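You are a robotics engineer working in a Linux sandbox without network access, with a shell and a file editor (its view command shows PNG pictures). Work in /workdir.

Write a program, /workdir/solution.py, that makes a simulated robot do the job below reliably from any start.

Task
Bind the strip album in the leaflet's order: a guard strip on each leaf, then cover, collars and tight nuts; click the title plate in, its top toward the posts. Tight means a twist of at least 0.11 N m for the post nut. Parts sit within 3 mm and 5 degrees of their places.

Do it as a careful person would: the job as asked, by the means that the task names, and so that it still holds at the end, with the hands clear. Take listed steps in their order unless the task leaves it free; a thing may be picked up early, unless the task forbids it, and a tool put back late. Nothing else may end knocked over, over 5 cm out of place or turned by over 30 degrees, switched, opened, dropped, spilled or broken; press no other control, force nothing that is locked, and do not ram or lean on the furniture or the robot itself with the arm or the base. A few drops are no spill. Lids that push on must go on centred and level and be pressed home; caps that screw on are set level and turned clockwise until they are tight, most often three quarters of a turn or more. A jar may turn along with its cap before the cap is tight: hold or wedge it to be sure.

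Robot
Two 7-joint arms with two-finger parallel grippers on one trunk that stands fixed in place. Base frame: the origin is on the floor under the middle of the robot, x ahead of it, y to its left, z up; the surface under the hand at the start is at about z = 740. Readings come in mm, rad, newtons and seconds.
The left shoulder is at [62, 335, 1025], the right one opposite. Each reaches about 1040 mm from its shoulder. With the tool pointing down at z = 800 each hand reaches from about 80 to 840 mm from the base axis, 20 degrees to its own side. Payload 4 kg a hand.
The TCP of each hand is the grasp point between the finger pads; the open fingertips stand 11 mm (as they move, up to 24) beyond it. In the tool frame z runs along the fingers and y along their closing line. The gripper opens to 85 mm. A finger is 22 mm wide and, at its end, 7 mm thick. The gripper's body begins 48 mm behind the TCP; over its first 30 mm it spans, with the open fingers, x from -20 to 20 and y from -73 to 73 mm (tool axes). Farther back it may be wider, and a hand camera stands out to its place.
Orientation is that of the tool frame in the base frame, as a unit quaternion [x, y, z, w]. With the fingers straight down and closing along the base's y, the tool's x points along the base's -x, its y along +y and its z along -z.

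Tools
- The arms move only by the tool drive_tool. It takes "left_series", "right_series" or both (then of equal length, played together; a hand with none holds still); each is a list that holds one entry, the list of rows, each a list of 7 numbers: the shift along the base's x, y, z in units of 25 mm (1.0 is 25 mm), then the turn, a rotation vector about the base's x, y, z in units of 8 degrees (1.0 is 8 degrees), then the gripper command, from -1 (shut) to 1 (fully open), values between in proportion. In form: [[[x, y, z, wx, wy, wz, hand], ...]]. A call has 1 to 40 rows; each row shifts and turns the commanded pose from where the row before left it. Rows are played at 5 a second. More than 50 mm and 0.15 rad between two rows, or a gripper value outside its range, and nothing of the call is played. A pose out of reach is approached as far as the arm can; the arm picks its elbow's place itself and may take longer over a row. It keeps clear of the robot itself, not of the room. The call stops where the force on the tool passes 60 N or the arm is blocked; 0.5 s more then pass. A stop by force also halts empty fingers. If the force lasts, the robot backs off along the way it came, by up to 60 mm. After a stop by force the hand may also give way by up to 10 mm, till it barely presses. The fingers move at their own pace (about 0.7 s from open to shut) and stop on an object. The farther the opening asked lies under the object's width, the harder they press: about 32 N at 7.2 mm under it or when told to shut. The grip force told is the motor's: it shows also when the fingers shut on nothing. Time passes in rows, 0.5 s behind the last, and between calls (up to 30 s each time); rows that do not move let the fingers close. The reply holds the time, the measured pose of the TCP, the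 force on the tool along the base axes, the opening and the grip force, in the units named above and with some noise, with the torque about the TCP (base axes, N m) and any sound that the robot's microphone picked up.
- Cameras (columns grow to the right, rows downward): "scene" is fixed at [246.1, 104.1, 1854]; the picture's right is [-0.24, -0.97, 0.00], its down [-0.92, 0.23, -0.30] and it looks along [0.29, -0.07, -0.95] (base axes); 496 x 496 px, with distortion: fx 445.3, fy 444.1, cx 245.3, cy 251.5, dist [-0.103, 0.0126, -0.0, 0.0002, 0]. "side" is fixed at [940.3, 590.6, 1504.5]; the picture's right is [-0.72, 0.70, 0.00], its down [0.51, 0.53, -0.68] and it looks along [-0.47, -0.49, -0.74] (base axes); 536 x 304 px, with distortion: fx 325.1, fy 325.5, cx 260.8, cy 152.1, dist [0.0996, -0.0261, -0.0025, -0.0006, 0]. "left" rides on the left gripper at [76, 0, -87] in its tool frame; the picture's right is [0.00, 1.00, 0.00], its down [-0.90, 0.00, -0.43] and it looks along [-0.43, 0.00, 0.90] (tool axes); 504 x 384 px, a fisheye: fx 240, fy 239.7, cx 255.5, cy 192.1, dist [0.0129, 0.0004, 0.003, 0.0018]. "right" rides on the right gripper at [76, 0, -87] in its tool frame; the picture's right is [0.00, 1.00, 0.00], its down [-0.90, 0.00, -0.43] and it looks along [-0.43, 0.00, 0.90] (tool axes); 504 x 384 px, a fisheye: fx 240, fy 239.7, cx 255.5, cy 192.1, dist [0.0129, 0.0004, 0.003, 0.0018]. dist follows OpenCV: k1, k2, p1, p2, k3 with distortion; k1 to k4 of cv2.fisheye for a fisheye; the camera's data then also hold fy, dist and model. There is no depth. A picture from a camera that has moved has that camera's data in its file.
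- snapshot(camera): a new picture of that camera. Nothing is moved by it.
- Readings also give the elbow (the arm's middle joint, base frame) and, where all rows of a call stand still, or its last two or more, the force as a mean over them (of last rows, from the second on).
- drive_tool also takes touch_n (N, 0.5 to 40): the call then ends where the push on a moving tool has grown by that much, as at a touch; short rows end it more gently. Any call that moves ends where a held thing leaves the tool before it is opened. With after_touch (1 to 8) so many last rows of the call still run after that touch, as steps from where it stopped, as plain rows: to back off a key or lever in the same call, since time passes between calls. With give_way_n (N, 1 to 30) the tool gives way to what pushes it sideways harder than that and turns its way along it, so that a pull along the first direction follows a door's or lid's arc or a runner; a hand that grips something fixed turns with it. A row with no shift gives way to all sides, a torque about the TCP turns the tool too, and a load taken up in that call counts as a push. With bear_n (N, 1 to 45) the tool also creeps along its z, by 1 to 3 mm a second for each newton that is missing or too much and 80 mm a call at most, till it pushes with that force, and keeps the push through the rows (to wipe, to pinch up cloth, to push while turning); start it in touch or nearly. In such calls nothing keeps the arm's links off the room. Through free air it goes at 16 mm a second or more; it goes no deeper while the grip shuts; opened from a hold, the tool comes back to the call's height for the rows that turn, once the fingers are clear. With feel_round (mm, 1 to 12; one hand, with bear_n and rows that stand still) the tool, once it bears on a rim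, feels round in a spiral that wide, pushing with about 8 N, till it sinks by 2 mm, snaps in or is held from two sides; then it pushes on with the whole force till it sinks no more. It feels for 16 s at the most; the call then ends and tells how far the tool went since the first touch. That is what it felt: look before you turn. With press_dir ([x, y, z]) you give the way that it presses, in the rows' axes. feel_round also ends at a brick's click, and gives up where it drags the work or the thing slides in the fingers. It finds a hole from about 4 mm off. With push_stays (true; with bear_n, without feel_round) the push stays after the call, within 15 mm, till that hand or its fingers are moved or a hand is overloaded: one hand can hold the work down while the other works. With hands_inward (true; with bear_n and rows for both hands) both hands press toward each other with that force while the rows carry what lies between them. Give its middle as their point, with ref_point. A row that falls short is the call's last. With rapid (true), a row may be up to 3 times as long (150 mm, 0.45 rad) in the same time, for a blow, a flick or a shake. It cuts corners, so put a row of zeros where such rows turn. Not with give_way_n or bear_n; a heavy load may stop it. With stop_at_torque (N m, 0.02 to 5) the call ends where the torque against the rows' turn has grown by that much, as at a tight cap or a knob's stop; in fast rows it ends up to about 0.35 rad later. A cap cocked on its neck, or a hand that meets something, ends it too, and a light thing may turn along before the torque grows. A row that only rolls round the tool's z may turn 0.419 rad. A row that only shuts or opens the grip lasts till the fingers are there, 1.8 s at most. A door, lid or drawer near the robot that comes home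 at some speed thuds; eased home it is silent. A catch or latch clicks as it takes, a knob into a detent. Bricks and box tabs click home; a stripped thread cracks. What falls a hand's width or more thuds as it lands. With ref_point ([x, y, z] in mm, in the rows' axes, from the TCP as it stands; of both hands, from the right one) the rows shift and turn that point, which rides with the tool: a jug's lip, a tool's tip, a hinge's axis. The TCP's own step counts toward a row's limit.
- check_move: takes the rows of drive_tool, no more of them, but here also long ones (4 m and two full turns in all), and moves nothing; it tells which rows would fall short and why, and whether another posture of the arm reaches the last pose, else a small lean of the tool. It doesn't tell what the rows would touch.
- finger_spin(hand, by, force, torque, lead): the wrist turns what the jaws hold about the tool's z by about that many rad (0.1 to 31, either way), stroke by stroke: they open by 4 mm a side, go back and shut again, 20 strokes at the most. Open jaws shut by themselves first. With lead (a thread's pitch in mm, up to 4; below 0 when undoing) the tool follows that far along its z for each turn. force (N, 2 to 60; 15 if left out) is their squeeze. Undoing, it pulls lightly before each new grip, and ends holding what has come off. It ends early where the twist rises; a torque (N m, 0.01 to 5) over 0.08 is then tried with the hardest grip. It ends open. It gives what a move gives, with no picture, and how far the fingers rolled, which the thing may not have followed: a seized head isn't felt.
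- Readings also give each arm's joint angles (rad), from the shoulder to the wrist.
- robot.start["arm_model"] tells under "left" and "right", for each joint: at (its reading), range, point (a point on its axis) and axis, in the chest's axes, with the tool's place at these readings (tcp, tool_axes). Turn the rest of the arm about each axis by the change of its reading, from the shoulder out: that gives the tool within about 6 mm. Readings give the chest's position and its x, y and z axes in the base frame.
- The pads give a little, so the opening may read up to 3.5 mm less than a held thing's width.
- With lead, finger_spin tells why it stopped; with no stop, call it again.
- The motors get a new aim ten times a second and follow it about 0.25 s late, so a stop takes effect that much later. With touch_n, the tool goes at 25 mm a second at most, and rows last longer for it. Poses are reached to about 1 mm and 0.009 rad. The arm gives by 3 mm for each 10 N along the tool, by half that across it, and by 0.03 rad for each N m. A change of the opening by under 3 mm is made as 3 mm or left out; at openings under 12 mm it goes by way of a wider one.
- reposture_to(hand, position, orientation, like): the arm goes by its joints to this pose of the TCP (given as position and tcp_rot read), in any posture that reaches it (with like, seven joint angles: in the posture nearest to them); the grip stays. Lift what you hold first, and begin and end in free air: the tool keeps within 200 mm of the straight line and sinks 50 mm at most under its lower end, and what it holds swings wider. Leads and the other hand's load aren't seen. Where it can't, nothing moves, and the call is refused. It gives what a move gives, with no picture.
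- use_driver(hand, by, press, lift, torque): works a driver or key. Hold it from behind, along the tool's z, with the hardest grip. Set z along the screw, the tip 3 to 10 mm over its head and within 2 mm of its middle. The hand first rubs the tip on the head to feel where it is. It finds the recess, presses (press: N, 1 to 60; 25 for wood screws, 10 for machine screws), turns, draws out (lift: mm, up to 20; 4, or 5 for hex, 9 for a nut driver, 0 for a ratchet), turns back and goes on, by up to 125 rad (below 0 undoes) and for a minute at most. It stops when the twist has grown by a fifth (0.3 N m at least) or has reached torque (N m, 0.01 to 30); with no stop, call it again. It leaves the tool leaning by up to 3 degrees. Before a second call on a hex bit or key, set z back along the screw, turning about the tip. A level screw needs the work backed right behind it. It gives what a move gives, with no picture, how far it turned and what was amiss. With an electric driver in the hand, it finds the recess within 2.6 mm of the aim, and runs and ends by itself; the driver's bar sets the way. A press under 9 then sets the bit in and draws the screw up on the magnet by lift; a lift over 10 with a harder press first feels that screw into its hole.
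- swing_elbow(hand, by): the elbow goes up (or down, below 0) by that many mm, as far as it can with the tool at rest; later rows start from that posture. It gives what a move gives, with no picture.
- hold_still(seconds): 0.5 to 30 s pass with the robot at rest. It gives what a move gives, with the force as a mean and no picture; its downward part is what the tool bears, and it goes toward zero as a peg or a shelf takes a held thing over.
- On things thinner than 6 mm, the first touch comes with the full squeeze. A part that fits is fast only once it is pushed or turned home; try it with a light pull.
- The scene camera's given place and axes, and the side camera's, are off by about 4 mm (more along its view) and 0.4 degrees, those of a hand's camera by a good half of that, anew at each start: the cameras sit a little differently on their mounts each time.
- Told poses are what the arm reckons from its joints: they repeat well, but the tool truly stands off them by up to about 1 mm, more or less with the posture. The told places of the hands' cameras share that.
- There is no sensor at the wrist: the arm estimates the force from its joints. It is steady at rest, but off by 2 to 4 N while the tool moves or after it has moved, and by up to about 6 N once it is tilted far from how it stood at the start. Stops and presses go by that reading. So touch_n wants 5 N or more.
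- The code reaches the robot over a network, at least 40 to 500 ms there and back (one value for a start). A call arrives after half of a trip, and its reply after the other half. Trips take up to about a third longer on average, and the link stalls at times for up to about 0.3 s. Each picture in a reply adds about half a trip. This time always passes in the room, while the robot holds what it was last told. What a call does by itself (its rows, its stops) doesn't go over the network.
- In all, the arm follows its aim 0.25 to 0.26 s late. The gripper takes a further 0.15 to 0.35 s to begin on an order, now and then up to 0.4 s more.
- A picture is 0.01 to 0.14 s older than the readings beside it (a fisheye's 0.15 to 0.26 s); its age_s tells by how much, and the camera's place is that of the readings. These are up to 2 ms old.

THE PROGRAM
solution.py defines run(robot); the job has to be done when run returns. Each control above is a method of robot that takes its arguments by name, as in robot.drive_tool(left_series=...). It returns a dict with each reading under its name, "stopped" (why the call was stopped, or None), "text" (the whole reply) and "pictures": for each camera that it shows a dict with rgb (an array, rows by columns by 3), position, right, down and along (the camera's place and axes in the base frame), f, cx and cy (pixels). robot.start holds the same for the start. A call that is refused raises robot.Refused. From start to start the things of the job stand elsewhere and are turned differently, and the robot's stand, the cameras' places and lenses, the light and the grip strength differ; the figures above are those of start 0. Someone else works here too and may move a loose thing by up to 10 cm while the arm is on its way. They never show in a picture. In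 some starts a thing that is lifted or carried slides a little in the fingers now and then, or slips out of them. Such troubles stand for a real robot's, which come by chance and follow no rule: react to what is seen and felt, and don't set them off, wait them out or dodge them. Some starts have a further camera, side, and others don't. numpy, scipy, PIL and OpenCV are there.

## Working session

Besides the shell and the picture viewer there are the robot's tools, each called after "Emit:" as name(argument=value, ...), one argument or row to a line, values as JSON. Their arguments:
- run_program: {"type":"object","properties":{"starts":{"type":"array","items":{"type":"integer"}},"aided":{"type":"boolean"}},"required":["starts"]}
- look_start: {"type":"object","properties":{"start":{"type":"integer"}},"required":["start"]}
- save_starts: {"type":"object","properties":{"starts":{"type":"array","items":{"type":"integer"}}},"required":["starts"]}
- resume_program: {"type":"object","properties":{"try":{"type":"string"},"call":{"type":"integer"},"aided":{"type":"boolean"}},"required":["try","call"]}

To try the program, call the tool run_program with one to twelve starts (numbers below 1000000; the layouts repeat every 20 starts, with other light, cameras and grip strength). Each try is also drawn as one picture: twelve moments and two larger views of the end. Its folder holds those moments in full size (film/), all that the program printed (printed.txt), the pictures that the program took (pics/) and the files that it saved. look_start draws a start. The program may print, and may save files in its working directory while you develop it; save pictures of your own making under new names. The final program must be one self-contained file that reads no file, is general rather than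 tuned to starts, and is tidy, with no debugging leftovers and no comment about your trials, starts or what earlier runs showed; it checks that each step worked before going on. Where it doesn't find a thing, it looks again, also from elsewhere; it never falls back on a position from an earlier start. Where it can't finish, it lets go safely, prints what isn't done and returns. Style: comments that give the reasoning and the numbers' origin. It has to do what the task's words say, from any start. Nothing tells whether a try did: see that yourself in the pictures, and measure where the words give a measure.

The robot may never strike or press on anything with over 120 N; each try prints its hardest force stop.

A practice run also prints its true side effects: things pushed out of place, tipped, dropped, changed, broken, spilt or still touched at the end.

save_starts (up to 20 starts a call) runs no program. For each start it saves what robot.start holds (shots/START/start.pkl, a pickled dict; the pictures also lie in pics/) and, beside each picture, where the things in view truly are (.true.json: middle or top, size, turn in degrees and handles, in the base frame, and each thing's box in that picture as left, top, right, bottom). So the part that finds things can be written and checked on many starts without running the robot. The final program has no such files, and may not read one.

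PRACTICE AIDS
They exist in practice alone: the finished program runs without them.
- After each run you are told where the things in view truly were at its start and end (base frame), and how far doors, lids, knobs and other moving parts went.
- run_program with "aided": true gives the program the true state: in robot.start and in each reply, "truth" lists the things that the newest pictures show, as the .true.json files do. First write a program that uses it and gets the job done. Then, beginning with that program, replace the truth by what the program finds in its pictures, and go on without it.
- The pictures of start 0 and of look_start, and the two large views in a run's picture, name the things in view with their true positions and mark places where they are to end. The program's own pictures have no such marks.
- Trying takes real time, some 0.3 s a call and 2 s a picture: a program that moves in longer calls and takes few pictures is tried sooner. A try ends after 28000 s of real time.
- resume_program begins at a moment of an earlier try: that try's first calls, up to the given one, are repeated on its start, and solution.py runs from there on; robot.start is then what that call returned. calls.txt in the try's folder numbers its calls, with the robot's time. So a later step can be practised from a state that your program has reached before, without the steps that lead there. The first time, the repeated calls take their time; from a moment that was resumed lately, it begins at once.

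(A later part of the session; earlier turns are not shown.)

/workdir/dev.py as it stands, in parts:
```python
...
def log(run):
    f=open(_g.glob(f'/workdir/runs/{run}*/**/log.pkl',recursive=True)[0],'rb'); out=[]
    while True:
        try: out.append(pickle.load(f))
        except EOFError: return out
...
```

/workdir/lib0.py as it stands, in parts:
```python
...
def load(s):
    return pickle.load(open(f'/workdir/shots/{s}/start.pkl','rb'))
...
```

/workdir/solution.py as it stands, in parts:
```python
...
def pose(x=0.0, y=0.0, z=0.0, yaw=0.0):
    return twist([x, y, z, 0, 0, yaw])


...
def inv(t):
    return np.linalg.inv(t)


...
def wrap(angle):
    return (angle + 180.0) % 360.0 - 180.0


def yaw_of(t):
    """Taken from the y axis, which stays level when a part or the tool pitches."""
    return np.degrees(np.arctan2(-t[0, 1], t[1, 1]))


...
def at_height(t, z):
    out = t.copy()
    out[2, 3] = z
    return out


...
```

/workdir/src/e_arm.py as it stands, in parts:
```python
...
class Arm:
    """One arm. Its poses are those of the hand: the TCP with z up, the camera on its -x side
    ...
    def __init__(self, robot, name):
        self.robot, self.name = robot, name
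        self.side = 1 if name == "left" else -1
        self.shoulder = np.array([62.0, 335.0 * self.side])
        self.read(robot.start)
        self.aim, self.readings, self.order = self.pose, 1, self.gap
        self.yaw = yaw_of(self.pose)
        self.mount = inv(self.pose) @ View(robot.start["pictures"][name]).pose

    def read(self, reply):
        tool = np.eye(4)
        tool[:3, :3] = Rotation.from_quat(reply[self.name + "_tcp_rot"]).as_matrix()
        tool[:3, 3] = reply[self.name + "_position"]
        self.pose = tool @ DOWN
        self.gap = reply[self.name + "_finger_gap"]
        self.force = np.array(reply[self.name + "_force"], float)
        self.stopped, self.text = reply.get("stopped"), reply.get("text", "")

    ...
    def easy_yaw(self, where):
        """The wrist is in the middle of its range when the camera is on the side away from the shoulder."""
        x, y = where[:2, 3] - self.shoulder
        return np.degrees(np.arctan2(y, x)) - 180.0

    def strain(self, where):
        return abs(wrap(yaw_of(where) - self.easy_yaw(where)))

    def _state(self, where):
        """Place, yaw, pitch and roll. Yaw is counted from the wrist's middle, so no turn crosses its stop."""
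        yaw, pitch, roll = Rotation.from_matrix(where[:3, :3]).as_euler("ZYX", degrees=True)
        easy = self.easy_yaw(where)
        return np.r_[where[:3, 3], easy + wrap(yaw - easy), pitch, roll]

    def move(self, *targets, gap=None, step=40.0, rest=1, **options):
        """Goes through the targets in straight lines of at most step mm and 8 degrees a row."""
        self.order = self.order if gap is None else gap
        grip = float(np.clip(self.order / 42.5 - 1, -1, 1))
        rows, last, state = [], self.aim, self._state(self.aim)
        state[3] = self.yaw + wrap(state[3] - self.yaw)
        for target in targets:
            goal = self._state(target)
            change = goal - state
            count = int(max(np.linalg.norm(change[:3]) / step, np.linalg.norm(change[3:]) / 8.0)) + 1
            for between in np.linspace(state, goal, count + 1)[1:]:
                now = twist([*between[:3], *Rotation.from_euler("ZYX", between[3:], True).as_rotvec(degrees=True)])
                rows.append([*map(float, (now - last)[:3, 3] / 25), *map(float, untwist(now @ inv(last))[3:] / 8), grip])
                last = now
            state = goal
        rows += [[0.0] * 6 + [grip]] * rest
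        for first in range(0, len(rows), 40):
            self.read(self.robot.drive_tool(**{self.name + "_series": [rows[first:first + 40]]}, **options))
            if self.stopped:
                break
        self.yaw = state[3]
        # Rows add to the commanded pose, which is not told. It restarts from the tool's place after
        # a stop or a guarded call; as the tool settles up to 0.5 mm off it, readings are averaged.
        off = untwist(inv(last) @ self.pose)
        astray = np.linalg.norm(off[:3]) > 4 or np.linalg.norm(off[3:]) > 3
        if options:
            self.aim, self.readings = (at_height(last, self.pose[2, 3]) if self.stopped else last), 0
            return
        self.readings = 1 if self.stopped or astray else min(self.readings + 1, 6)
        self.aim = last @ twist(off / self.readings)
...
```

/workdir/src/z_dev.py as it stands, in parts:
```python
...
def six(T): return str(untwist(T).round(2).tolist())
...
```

```bash
cd /workdir; ls -l --time-style=full-iso runs/01[123]*/printed.txt; sed -n '/=====/,$p' runs/011*/printed.txt | sed "s/\.0//g; s/'//g; s/,//g; s/album bac/B/; s/post nut/N/"
```

```text
-rw-r--r-- 1 agent agent 9617 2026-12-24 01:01:24.537629816 +0000 runs/011_start13/printed.txt
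-rw-r--r-- 1 agent agent 5004 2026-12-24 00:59:43.838093448 +0000 runs/011_start33/printed.txt
-rw-r--r-- 1 agent agent  838 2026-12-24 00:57:26.311997193 +0000 runs/011_start53/printed.txt
=====
nut [495.85 42.28 7400 yaw -1800 tilt 00] 0.825
12 grip [496.70 41.30 765.20 yaw -179.89 tilt 0.36] [ 0.6 -1.3 -0.7] [0.2 07 0.21] gap 20.5 29.6  29.7 [(B [589 38 773] -83 0 [740 805])]
14 down [613.20 -9.30 828.70 yaw -11.36 tilt 0.11] [ 0.8  0.6 -0.4] [-0.16 08 0.2] gap 20.5 29.9 stopped in row 10 (right hand): the force on the tool changed by as mu 38.5 [(B [587 38 773] -83 0 [740 805])]
[-0.3 0.2 6.48 01 -0.11 09]
15  t [613.30 -9.30 828.40 yaw -34.19 tilt 0.11] [-1.6 -1.9  4.2] [03 -02 0.24] gap 20.5 6.9  39.6 [(B [587 38 773] -83 0 [740 806])]
16  t [613.10 -9.20 827.20 yaw 72.59 tilt 0.23] [ 0.5 -0.7  2.4] [0.15 0.18 07] gap 20.5 7.4  44.4 [(B [588 38 773] -83 0 [740 806])]
17 back [613.20 -9.10 827.90 yaw -11.59 tilt 0.26] [1.  1.7 0.8] [-0.17 09 0.17] gap 20.5 8.3  51.1 [(B [588 38 773] -83 0 [740 805])]
18  t [613.20 -9.40 826.90 yaw -34.66 tilt 0.11] [-1.3 -0.4  6.8] [-0.11 01 0.21] gap 20.5 8.4  52.3 [(B [588 38 773] -83 0 [740 806])]
19  t [613.20 -9.30 826.70 yaw -57.64 tilt 0.16] [-0.5  1.1  4.6] [-0.17 0.1 0.2] gap 20.5 8  53.3 [(B [588 38 773] -83 0 [740 806])]
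20  t [613.30 -90 826.30 yaw -103.65 tilt 00] [-1.9  1.4  3.1] [-0.17 -0.19 0.18] gap 20.5 7.6  54.5 [(B [588 38 773] -83 0 [740 805])]
21  t [613.60 -9.10 826.10 yaw -149.51 tilt 0.46] [ 1.1 -0.6  0.9] [0.11 0.17 07] gap 20.5 8  55.7 [(B [588 38 773] -84 0 [740 805])]
22  t [613.10 -9.50 825.80 yaw 164.60 tilt 0.16] [0.  0.3 3.4] [-0.1 01 0.12] gap 20.5 8.2  57.1 [(B [588 38 773] -84 0 [740 805])]
23  t [612.80 -9.70 825.80 yaw 118.50 tilt 0.36] [0.3 1.2 2.4] [-08 06 02] gap 20.5 7.7  58.6 [(B [588 38 773] -84 0 [740 805])]
24  t [612.80 -9.70 825.70 yaw 72.59 tilt 0.23] [1.6 0.4 3.8] [02 0.36 0.12] gap 20.5 8.1  60.1 [(B [588 38 773] -84 0 [740 806])]
25 back [613.40 -9.70 827.80 yaw -11.48 tilt 0.26] [-2.2 -0.2 -0.1] [-01 -0.27 0.12] gap 20.5 8.8  66.6 [(B [589 38 773] -84 0 [740 805])]
26  t [613.50 -9.60 826.70 yaw -34.80 tilt 0.11] [ 0.4 -0.2  3.7] [-05 07 0.22] gap 20.5 7.8  67.8 [(B [589 38 773] -84 0 [740 805])]
27  t [613.30 -9.40 825.20 yaw 72.18 tilt 0.16] [-1.  -0.6  0.7] [07 -05 0.13] gap 20.5 7.9  72.3 [(B [589 38 773] -84 0 [740 805])]
28 back [612.90 -9.30 827.10 yaw -11.71 tilt 0.26] [1.2 1.  1.8] [-04 0.23 0.16] gap 20.5 8.7  78.9 [(B [589 38 773] -85 0 [740 805])]
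29  t [613.40 -9.40 826.10 yaw -34.55 tilt 0.16] [-3.1  0.6  3. ] [-0.14 -0.21 0.2] gap 20.5 8.1  80.1 [(B [589 38 773] -85 0 [740 806])]
30  t [612.80 -9.80 824.80 yaw 72.18 tilt 0.36] [-1.  -1.7  3.4] [06 -03 0.23] gap 20.5 8.5  84.6 [(B [589 38 773] -85 0 [740 805])]
31 back [613.10 -9.90 826.10 yaw -11.25 tilt 0.26] [ 0.9 -0.8  0.4] [04 08 0.19] gap 20.5 8.1  91 [(B [589 38 773] -85 0 [740 805])]
32  t [613.60 -9.80 825.10 yaw -34.55 tilt 0.11] [-2.5 -1.   5.6] [-0.17 -04 0.22] gap 20.5 7.7  92.2 [(B [589 38 773] -85 0 [740 806])]
33  t [613.30 -9.30 823.70 yaw 72.18 tilt 0.36] [0.1 1.  1.2] [-01 -07 0.22] gap 20.5 7.9  96.8 [(B [590 39 773] -86 0 [740 805])]
34 back [613.70 -90 825.50 yaw -11.36 tilt 00] [ 0.  -0.3 -1.3] [01 03 0.14] gap 20.5 8.6  103.4 [(B [590 39 773] -86 0 [740 805])]
35  t [613.40 -9.10 824.30 yaw -34.55 tilt 0.11] [-2.6 -0.9  4.5] [03 -0.23 0.11] gap 20.5 8.4  104.6 [(B [590 39 773] -86 0 [740 806])]
36  t [612.80 -9.40 823.10 yaw 72.43 tilt 0.11] [1.1 0.  1.1] [0.11 0.23 0.16] gap 20.5 7.7  109.2 [(B [590 39 773] -86 0 [740 805])]
37 back [612.90 -8.80 824.40 yaw -11.25 tilt 0.26] [ 0.3  0.1 -0.4] [05 07 0.13] gap 20.5 8.5  115.8 [(B [590 39 773] -86 0 [740 805])]
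38  t [613.30 -8.90 823.70 yaw -34.55 tilt 0.16] [-2.6  0.4  5.5] [-0.21 -0.2 0.22] gap 20.5 7.9  117 [(B [590 39 773] -86 0 [740 806])]
39  t [612.90 -9.10 822.50 yaw 72.18 tilt 0.36] [-0.6  1.7  2.7] [-0.25 06 0.16] gap 20.5 8.3  121.5 [(B [590 39 773] -86 0 [740 806])]
40 back [613.20 -9.70 824.50 yaw -11.36 tilt 0.26] [-1.3 -1.1  1.4] [0.3 -0.12 05] gap 20.5 8.5  128.3 [(B [590 39 773] -86 0 [740 805])]
41  t [613.40 -9.70 823.50 yaw -34.55 tilt 0.11] [0.7 1.8 4.6] [-0.51 0.19 0.14] gap 20.5 8.1  129.5 [(B [590 39 773] -86 0 [740 806])]
42  t [613.30 -9.60 823.20 yaw -57.80 tilt 0.26] [-1.4 -2.   5.4] [0.18 -03 0.2] gap 20.5 8  130.5 [(B [590 39 773] -86 0 [740 806])]
43  t [613.20 -9.40 822.80 yaw -103.65 tilt 0.11] [-0.9  0.2  3.2] [-01 0.1 09] gap 20.5 7.7  131.7 [(B [590 39 773] -86 0 [740 806])]
44  t [613.30 -9.40 822.50 yaw -149.62 tilt 0.23] [1.7 0.6 0.1] [-05 0.14 09] gap 20.5 8.1  133.1 [(B [591 39 773] -87 0 [740 805])]
45  t [613.30 -9.50 822.20 yaw 164.37 tilt 0.26] [-0.7  0.2  3. ] [0.13 -04 0.15] gap 20.5 8.3  134.5 [(B [591 39 773] -87 0 [740 806])]
46  t [613.20 -9.50 822.10 yaw 118.41 tilt 0.16] [-0.1 -0.6  2.2] [-0.11 0.1 0.15] gap 20.5 8.5  136 [(B [591 39 773] -87 0 [740 805])]
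47  t [613.10 -9.50 821.60 yaw 72.75 tilt 0.16] [-1.  -0.5  1.2] [0.16 -0.19 0.16] gap 20.9 9.3  137.5 [(B [591 39 773] -87 0 [740 805])]
48 back [613.10 -9.30 8240 yaw -11.25 tilt 00] [ 1.3 -0.2  1.4] [02 0.1 06] gap 20.9 9.2  144 [(B [591 39 773] -87 0 [740 806])]
49  t [613.10 -9.40 821.20 yaw -34.30 tilt 0.11] [-1.  -0.1  0.2] [0.11 -06 0.29] gap 20.5 8.8  145.2 [(B [591 39 773] -87 0 [740 805])]
50  t [6130 -9.40 820.50 yaw -57.23 tilt 0.23] [-0.2 -0.8  0.5] [0.2 0.14 -01] gap 20.5 7.8  146.3 [(B [592 39 773] -88 0 [740 806])]
51  t [613.50 -8.90 820.50 yaw -103.65 tilt 00] [-0.4  0.4 -0.4] [-04 03 03] gap 20.5 7.3  147.5 [(B [633 41 773] -132 0 [740 806])]
53 hard [613.40 -9.30 820.60 yaw -103.49 tilt 0.23] [ 0.1 -0.7 -0.4] [0.16 0.13 0.14] gap 20.5 28.2  149 [(B [632 41 773] -132 0 [740 806])]
54 press [613.60 -9.40 819.60 yaw -103.49 tilt 0.23] [-5.3 -3.6 15. ] [0 0.14 0.19] gap 20.5 28.7  150.5 [(B [632 41 773] -132 0 [740 806])]
55  t [613.70 -8.80 818.70 yaw -106.26 tilt 0.32] [-4.4 -3.2 14.3] [-0.13 0.16 0.23] gap 20.5 28.6  151.6 [(B [632 41 773] -132 0 [740 805])]
56  t [614.10 -8.70 818.20 yaw -109.22 tilt 0.41] [-3.5 -2.7 12.5] [03 0.1 0.28] gap 20.5 28.4  152.6 [(B [633 41 773] -132 0 [740 806])]
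57  t [614.30 -8.70 818.10 yaw -112.18 tilt 0.36] [-3.  -2.4 11.1] [0 0 0.27] gap 20.5 28.8  153.7 [(B [633 41 773] -132 0 [740 806])]
58  t [614.40 -8.50 817.90 yaw -1157 tilt 0.32] [-3.5 -1.3 10.9] [-0.18 03 0.3] gap 20.5 28.3  154.8 [(B [633 41 773] -132 0 [740 806])]
59  t [614.50 -8.10 817.20 yaw -118.15 tilt 0.46] [-4.6 -1.9 10.8] [-08 -0.14 0.35] gap 20.5 28.8  155.8 [(B [633 42 773] -132 0 [740 806])]
60  t [614.60 -80 816.80 yaw -121.33 tilt 0.41] [ 0.1 -1.6 10.9] [01 0.12 0.29] gap 20.5 29.1  156.9 [(B [633 42 773] -132 0 [740 806])]
61  t [614.60 -7.80 816.60 yaw -1245 tilt 0.26] [ 0.  -1.9 11.2] [05 -09 0.32] gap 20.9 29.1  157.9 [(B [633 42 773] -132 0 [740 806])]
62  t [614.60 -7.90 816.30 yaw -127.13 tilt 0.62] [0.4 1.  7.5] [-0.19 -04 0.21] gap 20.5 28.7  159 [(B [633 42 773] -132 0 [740 806])]
63  t [614.90 -80 815.80 yaw -129.95 tilt 0.36] [-0.4 -0.3  7.4] [0.16 -06 0.25] gap 20.5 28.7  160.1 [(B [633 42 773] -132 0 [740 806])]
64  t [614.90 -80 815.40 yaw -133.23 tilt 0.26] [-0.4 -0.4  8.1] [0.27 -0.14 0.22] gap 20.5 28  161.2 [(B [633 42 773] -132 0 [740 806])]
65  t [614.80 -8.10 815.10 yaw -136.42 tilt 0.34] [-1.2 -0.1  8.6] [0.11 -0.19 0.21] gap 20.5 28.7  162.2 [(B [633 42 773] -132 0 [740 806])]
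66  t [614.70 -8.20 814.80 yaw -139.25 tilt 0.26] [0.4 1.1 6.4] [04 -0.12 0.23] gap 20.1 28.7  163.3 [(B [633 42 773] -132 0 [740 806])]
67  t [614.70 -8.20 814.60 yaw -142.19 tilt 0.34] [-0.3  0.6  9.1] [-0.1 -06 0.36] gap 20.1 28  164.3 [(B [633 42 773] -132 0 [740 805])]
68  t [614.90 -80 814.60 yaw -144.83 tilt 0.51] [-0.8  0.   8.7] [-0.27 -0.1 0.34] gap 20.5 28.4  165.4 [(B [633 42 773] -132 0 [740 806])]
cal [588.32 383 739.94 yaw -83.53 tilt 00] 0.8021978021978022 [0.15 0.8 -5.14 -0.1 0.14 06]
=====
nut [496.39 42.35 7400 yaw -1800 tilt 00] 0.9
12 grip [495.70 430 765.60 yaw -179.89 tilt 0.16] [0.5 0.6 1.4] [-01 -01 -0.19] gap 20.5 41  31.9 [(B [589 38 773] -83 0 [740 805])]
14 down [612.60 -9.70 8310 yaw -11.59 tilt 0.11] [0.3 0.  0.7] [0.14 03 -03] gap 20.5 41.1 stopped in row 8 (right hand): the force on the tool changed by as muc 40.5 [(B [589 38 773] -83 0 [740 805])]
[-1.14 -0.54 8.46 -01 0.11 -0.13]
15  t [612.80 -9.20 830.90 yaw -34.33 tilt 0.46] [1.1 2.  3.6] [0.27 0.22 -01] gap 20.5 13.8  42.3 [(B [589 38 773] -83 0 [740 806])]
16  t [612.20 -9.50 828.10 yaw 72.50 tilt 0.11] [1.  0.8 0.3] [-03 -07 -06] gap 20.5 15.9  47.4 [(B [593 39 773] -92 0 [740 806])]
17 back [612.40 -10.40 829.80 yaw -11.25 tilt 0.16] [ 0.   0.9 -0.3] [01 06 07] gap 20.5 18.8  54.1 [(B [593 40 773] -91 0 [740 805])]
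18  t [612.50 -10.40 829.40 yaw -34.44 tilt 0.11] [-0.9 -0.8  4.1] [01 05 -02] gap 20.5 18.4  55.5 [(B [593 40 773] -91 0 [740 806])]
19  t [612.60 -10.50 829.30 yaw -57.64 tilt 0.26] [-0.6 -1.8  3.4] [-03 0.12 07] gap 20.5 18.5  56.6 [(B [593 40 773] -91 0 [740 806])]
20  t [612.20 -10.40 829.10 yaw -103.49 tilt 0.16] [-1.1 -0.3  3.6] [-01 09 04] gap 20.5 18.8  58 [(B [593 41 773] -91 0 [740 806])]
21  t [612.70 -9.60 829.20 yaw -149.73 tilt 0.16] [-1.3  1.   3.2] [-05 0.1 -0.23] gap 20.5 18.4  59.4 [(B [594 41 773] -91 1 [740 806])]
22  t [612.50 -9.20 828.90 yaw 164.71 tilt 0.26] [0.9 0.6 2.6] [0.2 -08 02] gap 20.5 18.5  61 [(B [596 42 773] -93 0 [740 805])]
23  t [6120 -9.40 828.60 yaw 118.31 tilt 0.11] [0.3 2.3 0.6] [-0.15 01 -0.1] gap 20.5 18.2  62.6 [(B [596 41 773] -94 0 [740 806])]
24  t [612.20 -9.80 828.60 yaw 72.43 tilt 0.16] [1.9 1.9 3.1] [-0.13 0.1 06] gap 20.5 18.3  64.3 [(B [597 41 773] -96 0 [740 806])]
26 hard [612.20 -9.80 828.60 yaw 72.18 tilt 0.11] [1.8 2.  3.3] [-0.11 0.1 06] gap 20.5 40.3  66.1 [(B [597 41 773] -96 0 [740 806])]
27 press [613.10 -10.20 828.40 yaw 72.18 tilt 0.36] [-2.4 -0.2 20.3] [-0.14 0.24 04] gap 20.5 40.4  67.7 [(B [598 41 773] -96 0 [740 806])]
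28  t [613.10 -10.10 828.20 yaw 69.48 tilt 0.23] [-1.1 -0.1 20. ] [05 0.26 -01] gap 20.5 40.2  69 [(B [598 41 773] -96 0 [740 806])]
29  t [613.30 -10.10 828.10 yaw 66.49 tilt 0.51] [-2.   0.5 20.3] [-0.1 0.13 -05] gap 20.5 40.8  70.3 [(B [598 41 773] -96 0 [740 806])]
30  t [613.50 -100 8280 yaw 63.60 tilt 0.36] [-2.5  0.1 19.4] [-0.15 0.21 -0.11] gap 20.5 40.4  71.6 [(B [598 41 773] -95 0 [740 806])]
31  t [613.60 -9.70 827.90 yaw 60.26 tilt 0.49] [-2.2 -0.3 19.5] [-0.16 06 -09] gap 20.5 40.2  72.8 [(B [598 41 773] -95 0 [740 806])]
32  t [613.90 -9.70 827.90 yaw 57.39 tilt 0.26] [-3.   0.3 19.8] [04 0.1 02] gap 20.5 40.2  74 [(B [598 41 773] -95 0 [740 806])]
33  t [613.90 -9.80 827.80 yaw 54.51 tilt 0.69] [ 0.4  1.4 18.7] [03 0.25 -05] gap 20.5 41.2  75.3 [(B [599 41 773] -95 0 [740 806])]
34  t [613.80 -9.80 827.80 yaw 51.44 tilt 0.69] [ 0.3  0.8 18.2] [-01 0.1 0.15] gap 20.5 40.4  76.5 [(B [599 42 773] -95 0 [740 806])]
35  t [613.90 -9.70 827.80 yaw 48.16 tilt 0.47] [ 0.9 -0.1 18. ] [09 0.2 -05] gap 20.5 40.3  77.7 [(B [599 42 773] -95 0 [740 806])]
36  t [6140 -9.70 827.80 yaw 45.54 tilt 0.57] [ 0.3  0.9 17.6] [02 0 02] gap 20.5 40  79 [(B [599 42 773] -95 0 [740 806])]
37  t [6140 -9.70 827.80 yaw 42.45 tilt 0.57] [-0.6  0.9 18.4] [09 09 -0.13] gap 20.5 40.2  80.3 [(B [599 42 773] -95 0 [740 806])]
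38  t [6140 -9.70 827.80 yaw 39.26 tilt 0.58] [ 0.7  0.  17.3] [02 -01 05] gap 20.5 40  81.5 [(B [599 42 773] -95 0 [740 806])]
39  t [614.10 -9.60 827.80 yaw 36.25 tilt 0.57] [ 0.8 -0.9 18. ] [0.1 0.1 -0.13] gap 20.5 40.3  82.8 [(B [599 42 773] -95 0 [740 806])]
40  t [614.10 -9.60 827.70 yaw 33.35 tilt 0.58] [ 1.6  0.  17.9] [01 04 07] gap 20.5 40  84 [(B [599 42 773] -95 0 [740 806])]
41  t [614.10 -9.70 827.70 yaw 30.38 tilt 0.69] [ 0.6  0.6 17. ] [-06 04 0.1] gap 20.5 39.8  85.3 [(B [599 42 773] -95 0 [740 806])]
Traceback (most recent call last):
  File "solution.py" line 547 in run
    R=_Rec(robot); _run(R)
                   ~~~~^^^
  File "solution.py" line 473 in run
    park(L);park(Rr)
    ~~~~^^^
  File "solution.py" line 472 in park
    def park(a): a.move(at_height(a.aimmax(a.aim[23]880))pose(330a.side*430900-180))
                 ~~~~~~^^^^^^^^^^^^^^^^^^^^^^^^^^^^^^^^^^^^^^^^^^^^^^^^^^^^^^^^^^^^^^^^^^^^
  File "solution.py" line 457 in move
    raise Trouble(f"the {self.name} arm did not get there ({self.stopped or fell short})")
<run_path>.Trouble: the left arm did not get there (fell short)
```

```bash
cd /workdir && python - <<'EOF'
from dev import *
L=log('011_start53')
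for n,kw,r in L: print(n,r['left_position'],r['left_tcp_rot'],r['left_joint angles'],r['stopped'],r['right_position'],r['right_joint angles'])
print(L[-1][2]['text']); print(np.array(L[-1][1]['left_series'][0]).round(2)[:4])
for s in range(20):
    d=load(s); print(s,d['left_position'],d['left_joint angles'][6],d['right_position'],d['right_joint angles'][6])
L=log('007')
print([(r['left_gripper_force'],r['right_gripper_force']) for n,kw,r in L[20:60] if 'clock' in r])
EOF
cat runs/011_start53/calls.txt
```

```text
start [500.2, 318.5, 1042.3] [0.0, 1.0, -0.001, 0.002] [-0.71, 0.654, -1.337, 1.452, 0.634, 1.52, 2.539] None [457.9, -42.0, 1001.6] [0.511, 0.476, -0.18, 1.388, 0.086, 1.285, 2.447]
drive_tool [499.4, 317.9, 1041.3] [0.469, 0.883, -0.002, 0.001] [-0.606, 1.157, -2.053, 1.457, 1.161, 2.053, 3.061] None [457.9, -42.0, 1001.8] [0.511, 0.476, -0.18, 1.388, 0.086, 1.285, 2.447]
drive_tool [498.4, 317.0, 1041.3] [0.473, 0.881, 0.002, 0.004] [-0.607, 1.155, -2.054, 1.468, 1.162, 2.049, 3.061] None [457.9, -42.0, 1001.6] [0.511, 0.476, -0.18, 1.388, 0.086, 1.285, 2.447]
clock: 3.0
left_position: [498.4, 317.0, 1041.3]
left_tcp_rot: [0.473, 0.881, 0.002, 0.004]
left_force: [-0.5, -3.3, 0.8]
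left_ft_torque: [0.49, -0.15, -0.13]
left_finger_gap: 85.2
left_gripper_force: 0.2
left_joint angles: [-0.607, 1.155, -2.054, 1.468, 1.162, 2.049, 3.061]
left_elbow: [365.9, 560.0, 1199.9]
left hand out of reach, approached as far as the arm can: row 1 (row 1: joint 6, 7 at its end (1 is at the shoulder); short by 1.0 mm and 0.14 rad)
right_position: [457.9, -42.0, 1001.6]
right_tcp_rot: [0.0, 1.0, 0.0, 0.0]
right_force: [0.3, 1.0, -1.0]
right_ft_torque: [-0.1, 0.07, -0.11]
right_finger_gap: 85.2
right_gripper_force: 0.0
right_joint angles: [0.511, 0.476, -0.18, 1.388, 0.086, 1.285, 2.447]
right_elbow: [230.0, -241.0, 1399.1]
left joints allow a turn about the tool's z of: [0.0, -6.283]
chest position: [0.1, -0.2, 1024.6]
chest axes: [[1.0, 0.0, 0.0], [0.0, 1.0, 0.0], [0.0, 0.0, 1.0]]
[[ 0.    0.    0.    0.    0.   -0.98  1.  ]
 [ 0.    0.    0.   -0.    0.   -0.98  1.  ]
 [ 0.    0.    0.    0.   -0.   -0.98  1.  ]
 [ 0.    0.    0.    0.   -0.   -0.98  1.  ]]
0 [508.7, 366.2, 1016.6] -2.812 [534.0, -100.5, 988.3] 2.438
1 [460.7, 288.9, 1020.3] 2.585 [505.5, -198.4, 1045.5] 2.525
2 [521.5, 346.7, 990.6] -2.806 [448.5, -102.3, 1081.3] 2.471
3 [493.3, 386.9, 1020.4] 2.56 [373.5, -44.8, 1050.0] 2.353
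4 [514.9, 403.4, 1069.2] -2.642 [452.6, -80.6, 1048.3] 2.436
5 [529.3, 427.7, 1004.4] -2.424 [537.9, -76.7, 993.3] 2.473
6 [486.4, 396.1, 1033.5] -2.503 [526.1, -134.7, 1002.0] 2.452
7 [543.1, 464.6, 1019.4] -2.566 [451.9, -84.1, 1029.1] 2.409
8 [429.7, 333.2, 1076.5] 2.499 [375.7, -9.4, 1030.0] 2.351
9 [467.1, 602.1, 1022.9] -2.347 [373.8, 40.7, 1018.8] 2.279
10 [455.1, 432.0, 1037.5] -2.717 [375.8, 12.1, 996.3] 2.313
11 [459.3, 401.7, 1092.0] -2.751 [375.5, -20.8, 1064.2] 2.353
12 [459.8, 289.3, 1059.9] 2.613 [533.0, -106.6, 1013.9] 2.475
13 [506.6, 361.8, 1054.0] -2.686 [533.7, -99.5, 994.0] 2.442
14 [514.7, 357.2, 1051.8] -2.857 [453.6, -75.2, 1077.6] 2.466
15 [480.2, 402.9, 1007.5] -2.419 [523.6, -143.8, 1012.5] 2.473
16 [494.6, 226.0, 1009.9] 2.63 [447.5, -102.9, 1077.6] 2.463
17 [416.6, 195.7, 1070.7] 2.627 [528.5, -126.5, 993.8] 2.473
18 [474.8, 265.6, 1039.8] 2.71 [511.4, -186.0, 1020.6] 2.501
19 [469.8, 272.5, 1083.9] 2.246 [532.1, -110.0, 998.0] 2.471
[(0.0, 0.2), (0.0, 0.1), (0.0, 24.0), (0.1, 23.9), (0.0, 23.4), (0.1, 23.7), (0.1, 23.6), (0.0, 23.9), (0.0, 0.0), (0.1, 0.0), (0.1, 0.0), (0.0, 0.0), (0.1, 0.0), (0.1, 0.2), (0.0, 0.2), (22.7, 0.1), (22.8, 0.2), (22.9, 0.1), (22.5, 0.1), (22.8, 0.0), (22.7, 0.1), (0.0, 0.0), (0.0, 0.2), (0.1, 0.1), (0.2, 0.0), (0.1, 0.1), (0.0, 0.0), (23.7, 0.1), (23.6, 0.0)]
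1 2.2 s drive_tool
2 3.0 s drive_tool
```

```bash
cd /workdir && python - <<'EOF'
s=open('src/e_arm.py').read()
s=s.replace("        self.yaw = yaw_of(self.pose)\n","").replace("        self.yaw = state[3]\n","")
s=s.replace("        state[3] = self.yaw + wrap(state[3] - self.yaw)\n","        wound = self.easy_yaw(last) + self.wrist\n        state[3] = wound + wrap(state[3] - wound)\n")
s=s.replace("        self.force =","        self.wrist = -self.side * np.degrees(reply[self.name + \"_joint angles\"][6])\n        self.force =")
open('src/e_arm.py','w').write(s)
EOF
cat > x5.py <<'EOF'


def run(robot):
    tr=[]
    def note(T):
        for t in T:
            if not any(t['name']==o['name'] and np.allclose(t['centre'],o['centre'],atol=3) for o in tr): tr.append(t)
    note(robot.start['truth'])
    def get(n,z): return [pose(t['centre'][0],t['centre'][1],z,t['yaw']) for t in tr if n in t['name']]
    L,Rr=Arm(robot,'left'),Arm(robot,'right')
    def look(a): v=a.look(); note(R.last['truth']); return v
    def park(a): a.move(at_height(a.aim,max(a.aim[2,3],880)),pose(330,a.side*430,900,-180))
    Rr.move(pose(430,-430,960,-90)); look(Rr)
    y=90 if L.wrist<0 else -90
    for yy in (400,230,60): L.move(pose(430,yy,960,y)); look(L)
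    board=get('board',740)[-1]
    def cal(a):
        for t in sorted([board@pose(0,0,125,y) for y in (0,90,180,270)],key=lambda t:a._state(t)[3]*-np.sign(a.wrist)):
            if a.strain(t)<140: a.move(t); look(a)
    def close(a,T,z):
        T=min((T@pose(yaw=y) for y in (0,180)),key=lambda t:abs(a._state(t)[3]-a.easy_yaw(t)-a.wrist)+1000*(a.strain(t)>140))
        a.move(at_height(a.aim,860),at_height(T,860),at_height(T,z)); look(a)
    cal(L)
    for n in ('blue','purple','green','guard strip'): close(L,get(n,750)[0],815)
    for T in get('post collar',740)+get('post nut',740):
        if T[1,3]>0: close(L,pose(*T[:3,3],yaw_of(L.aim)),800)
    park(L)
    for yy in (-260,-90): Rr.move(pose(430,yy,960,-90)); look(Rr)
    cal(Rr)
    for n in ('orange album','red album','yellow album','album cover'): close(Rr,get(n,750)[0],815)
    C=get('album cover',750)[0]; P=C@pose(0,-85)
    close(Rr,P,800); Rr.move(at_height(Rr.aim@pose(50,0),780)); look(Rr)
    for T in get('post collar',740)+get('post nut',740):
        if T[1,3]<=0: close(Rr,pose(*T[:3,3],yaw_of(Rr.aim)),800)
    park(Rr)
    for c in ('scene','side'):
        if c in robot.start['pictures']: robot.snapshot(camera=c); note(R.last['truth'])
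    print([six(inv(C)@p) for p in get('title plate',750)],len(get('post nut',0)))
EOF
cat src/[a-e]_*.py x5.py src/z_dev.py > solution.py
```

```text
(no output)
```

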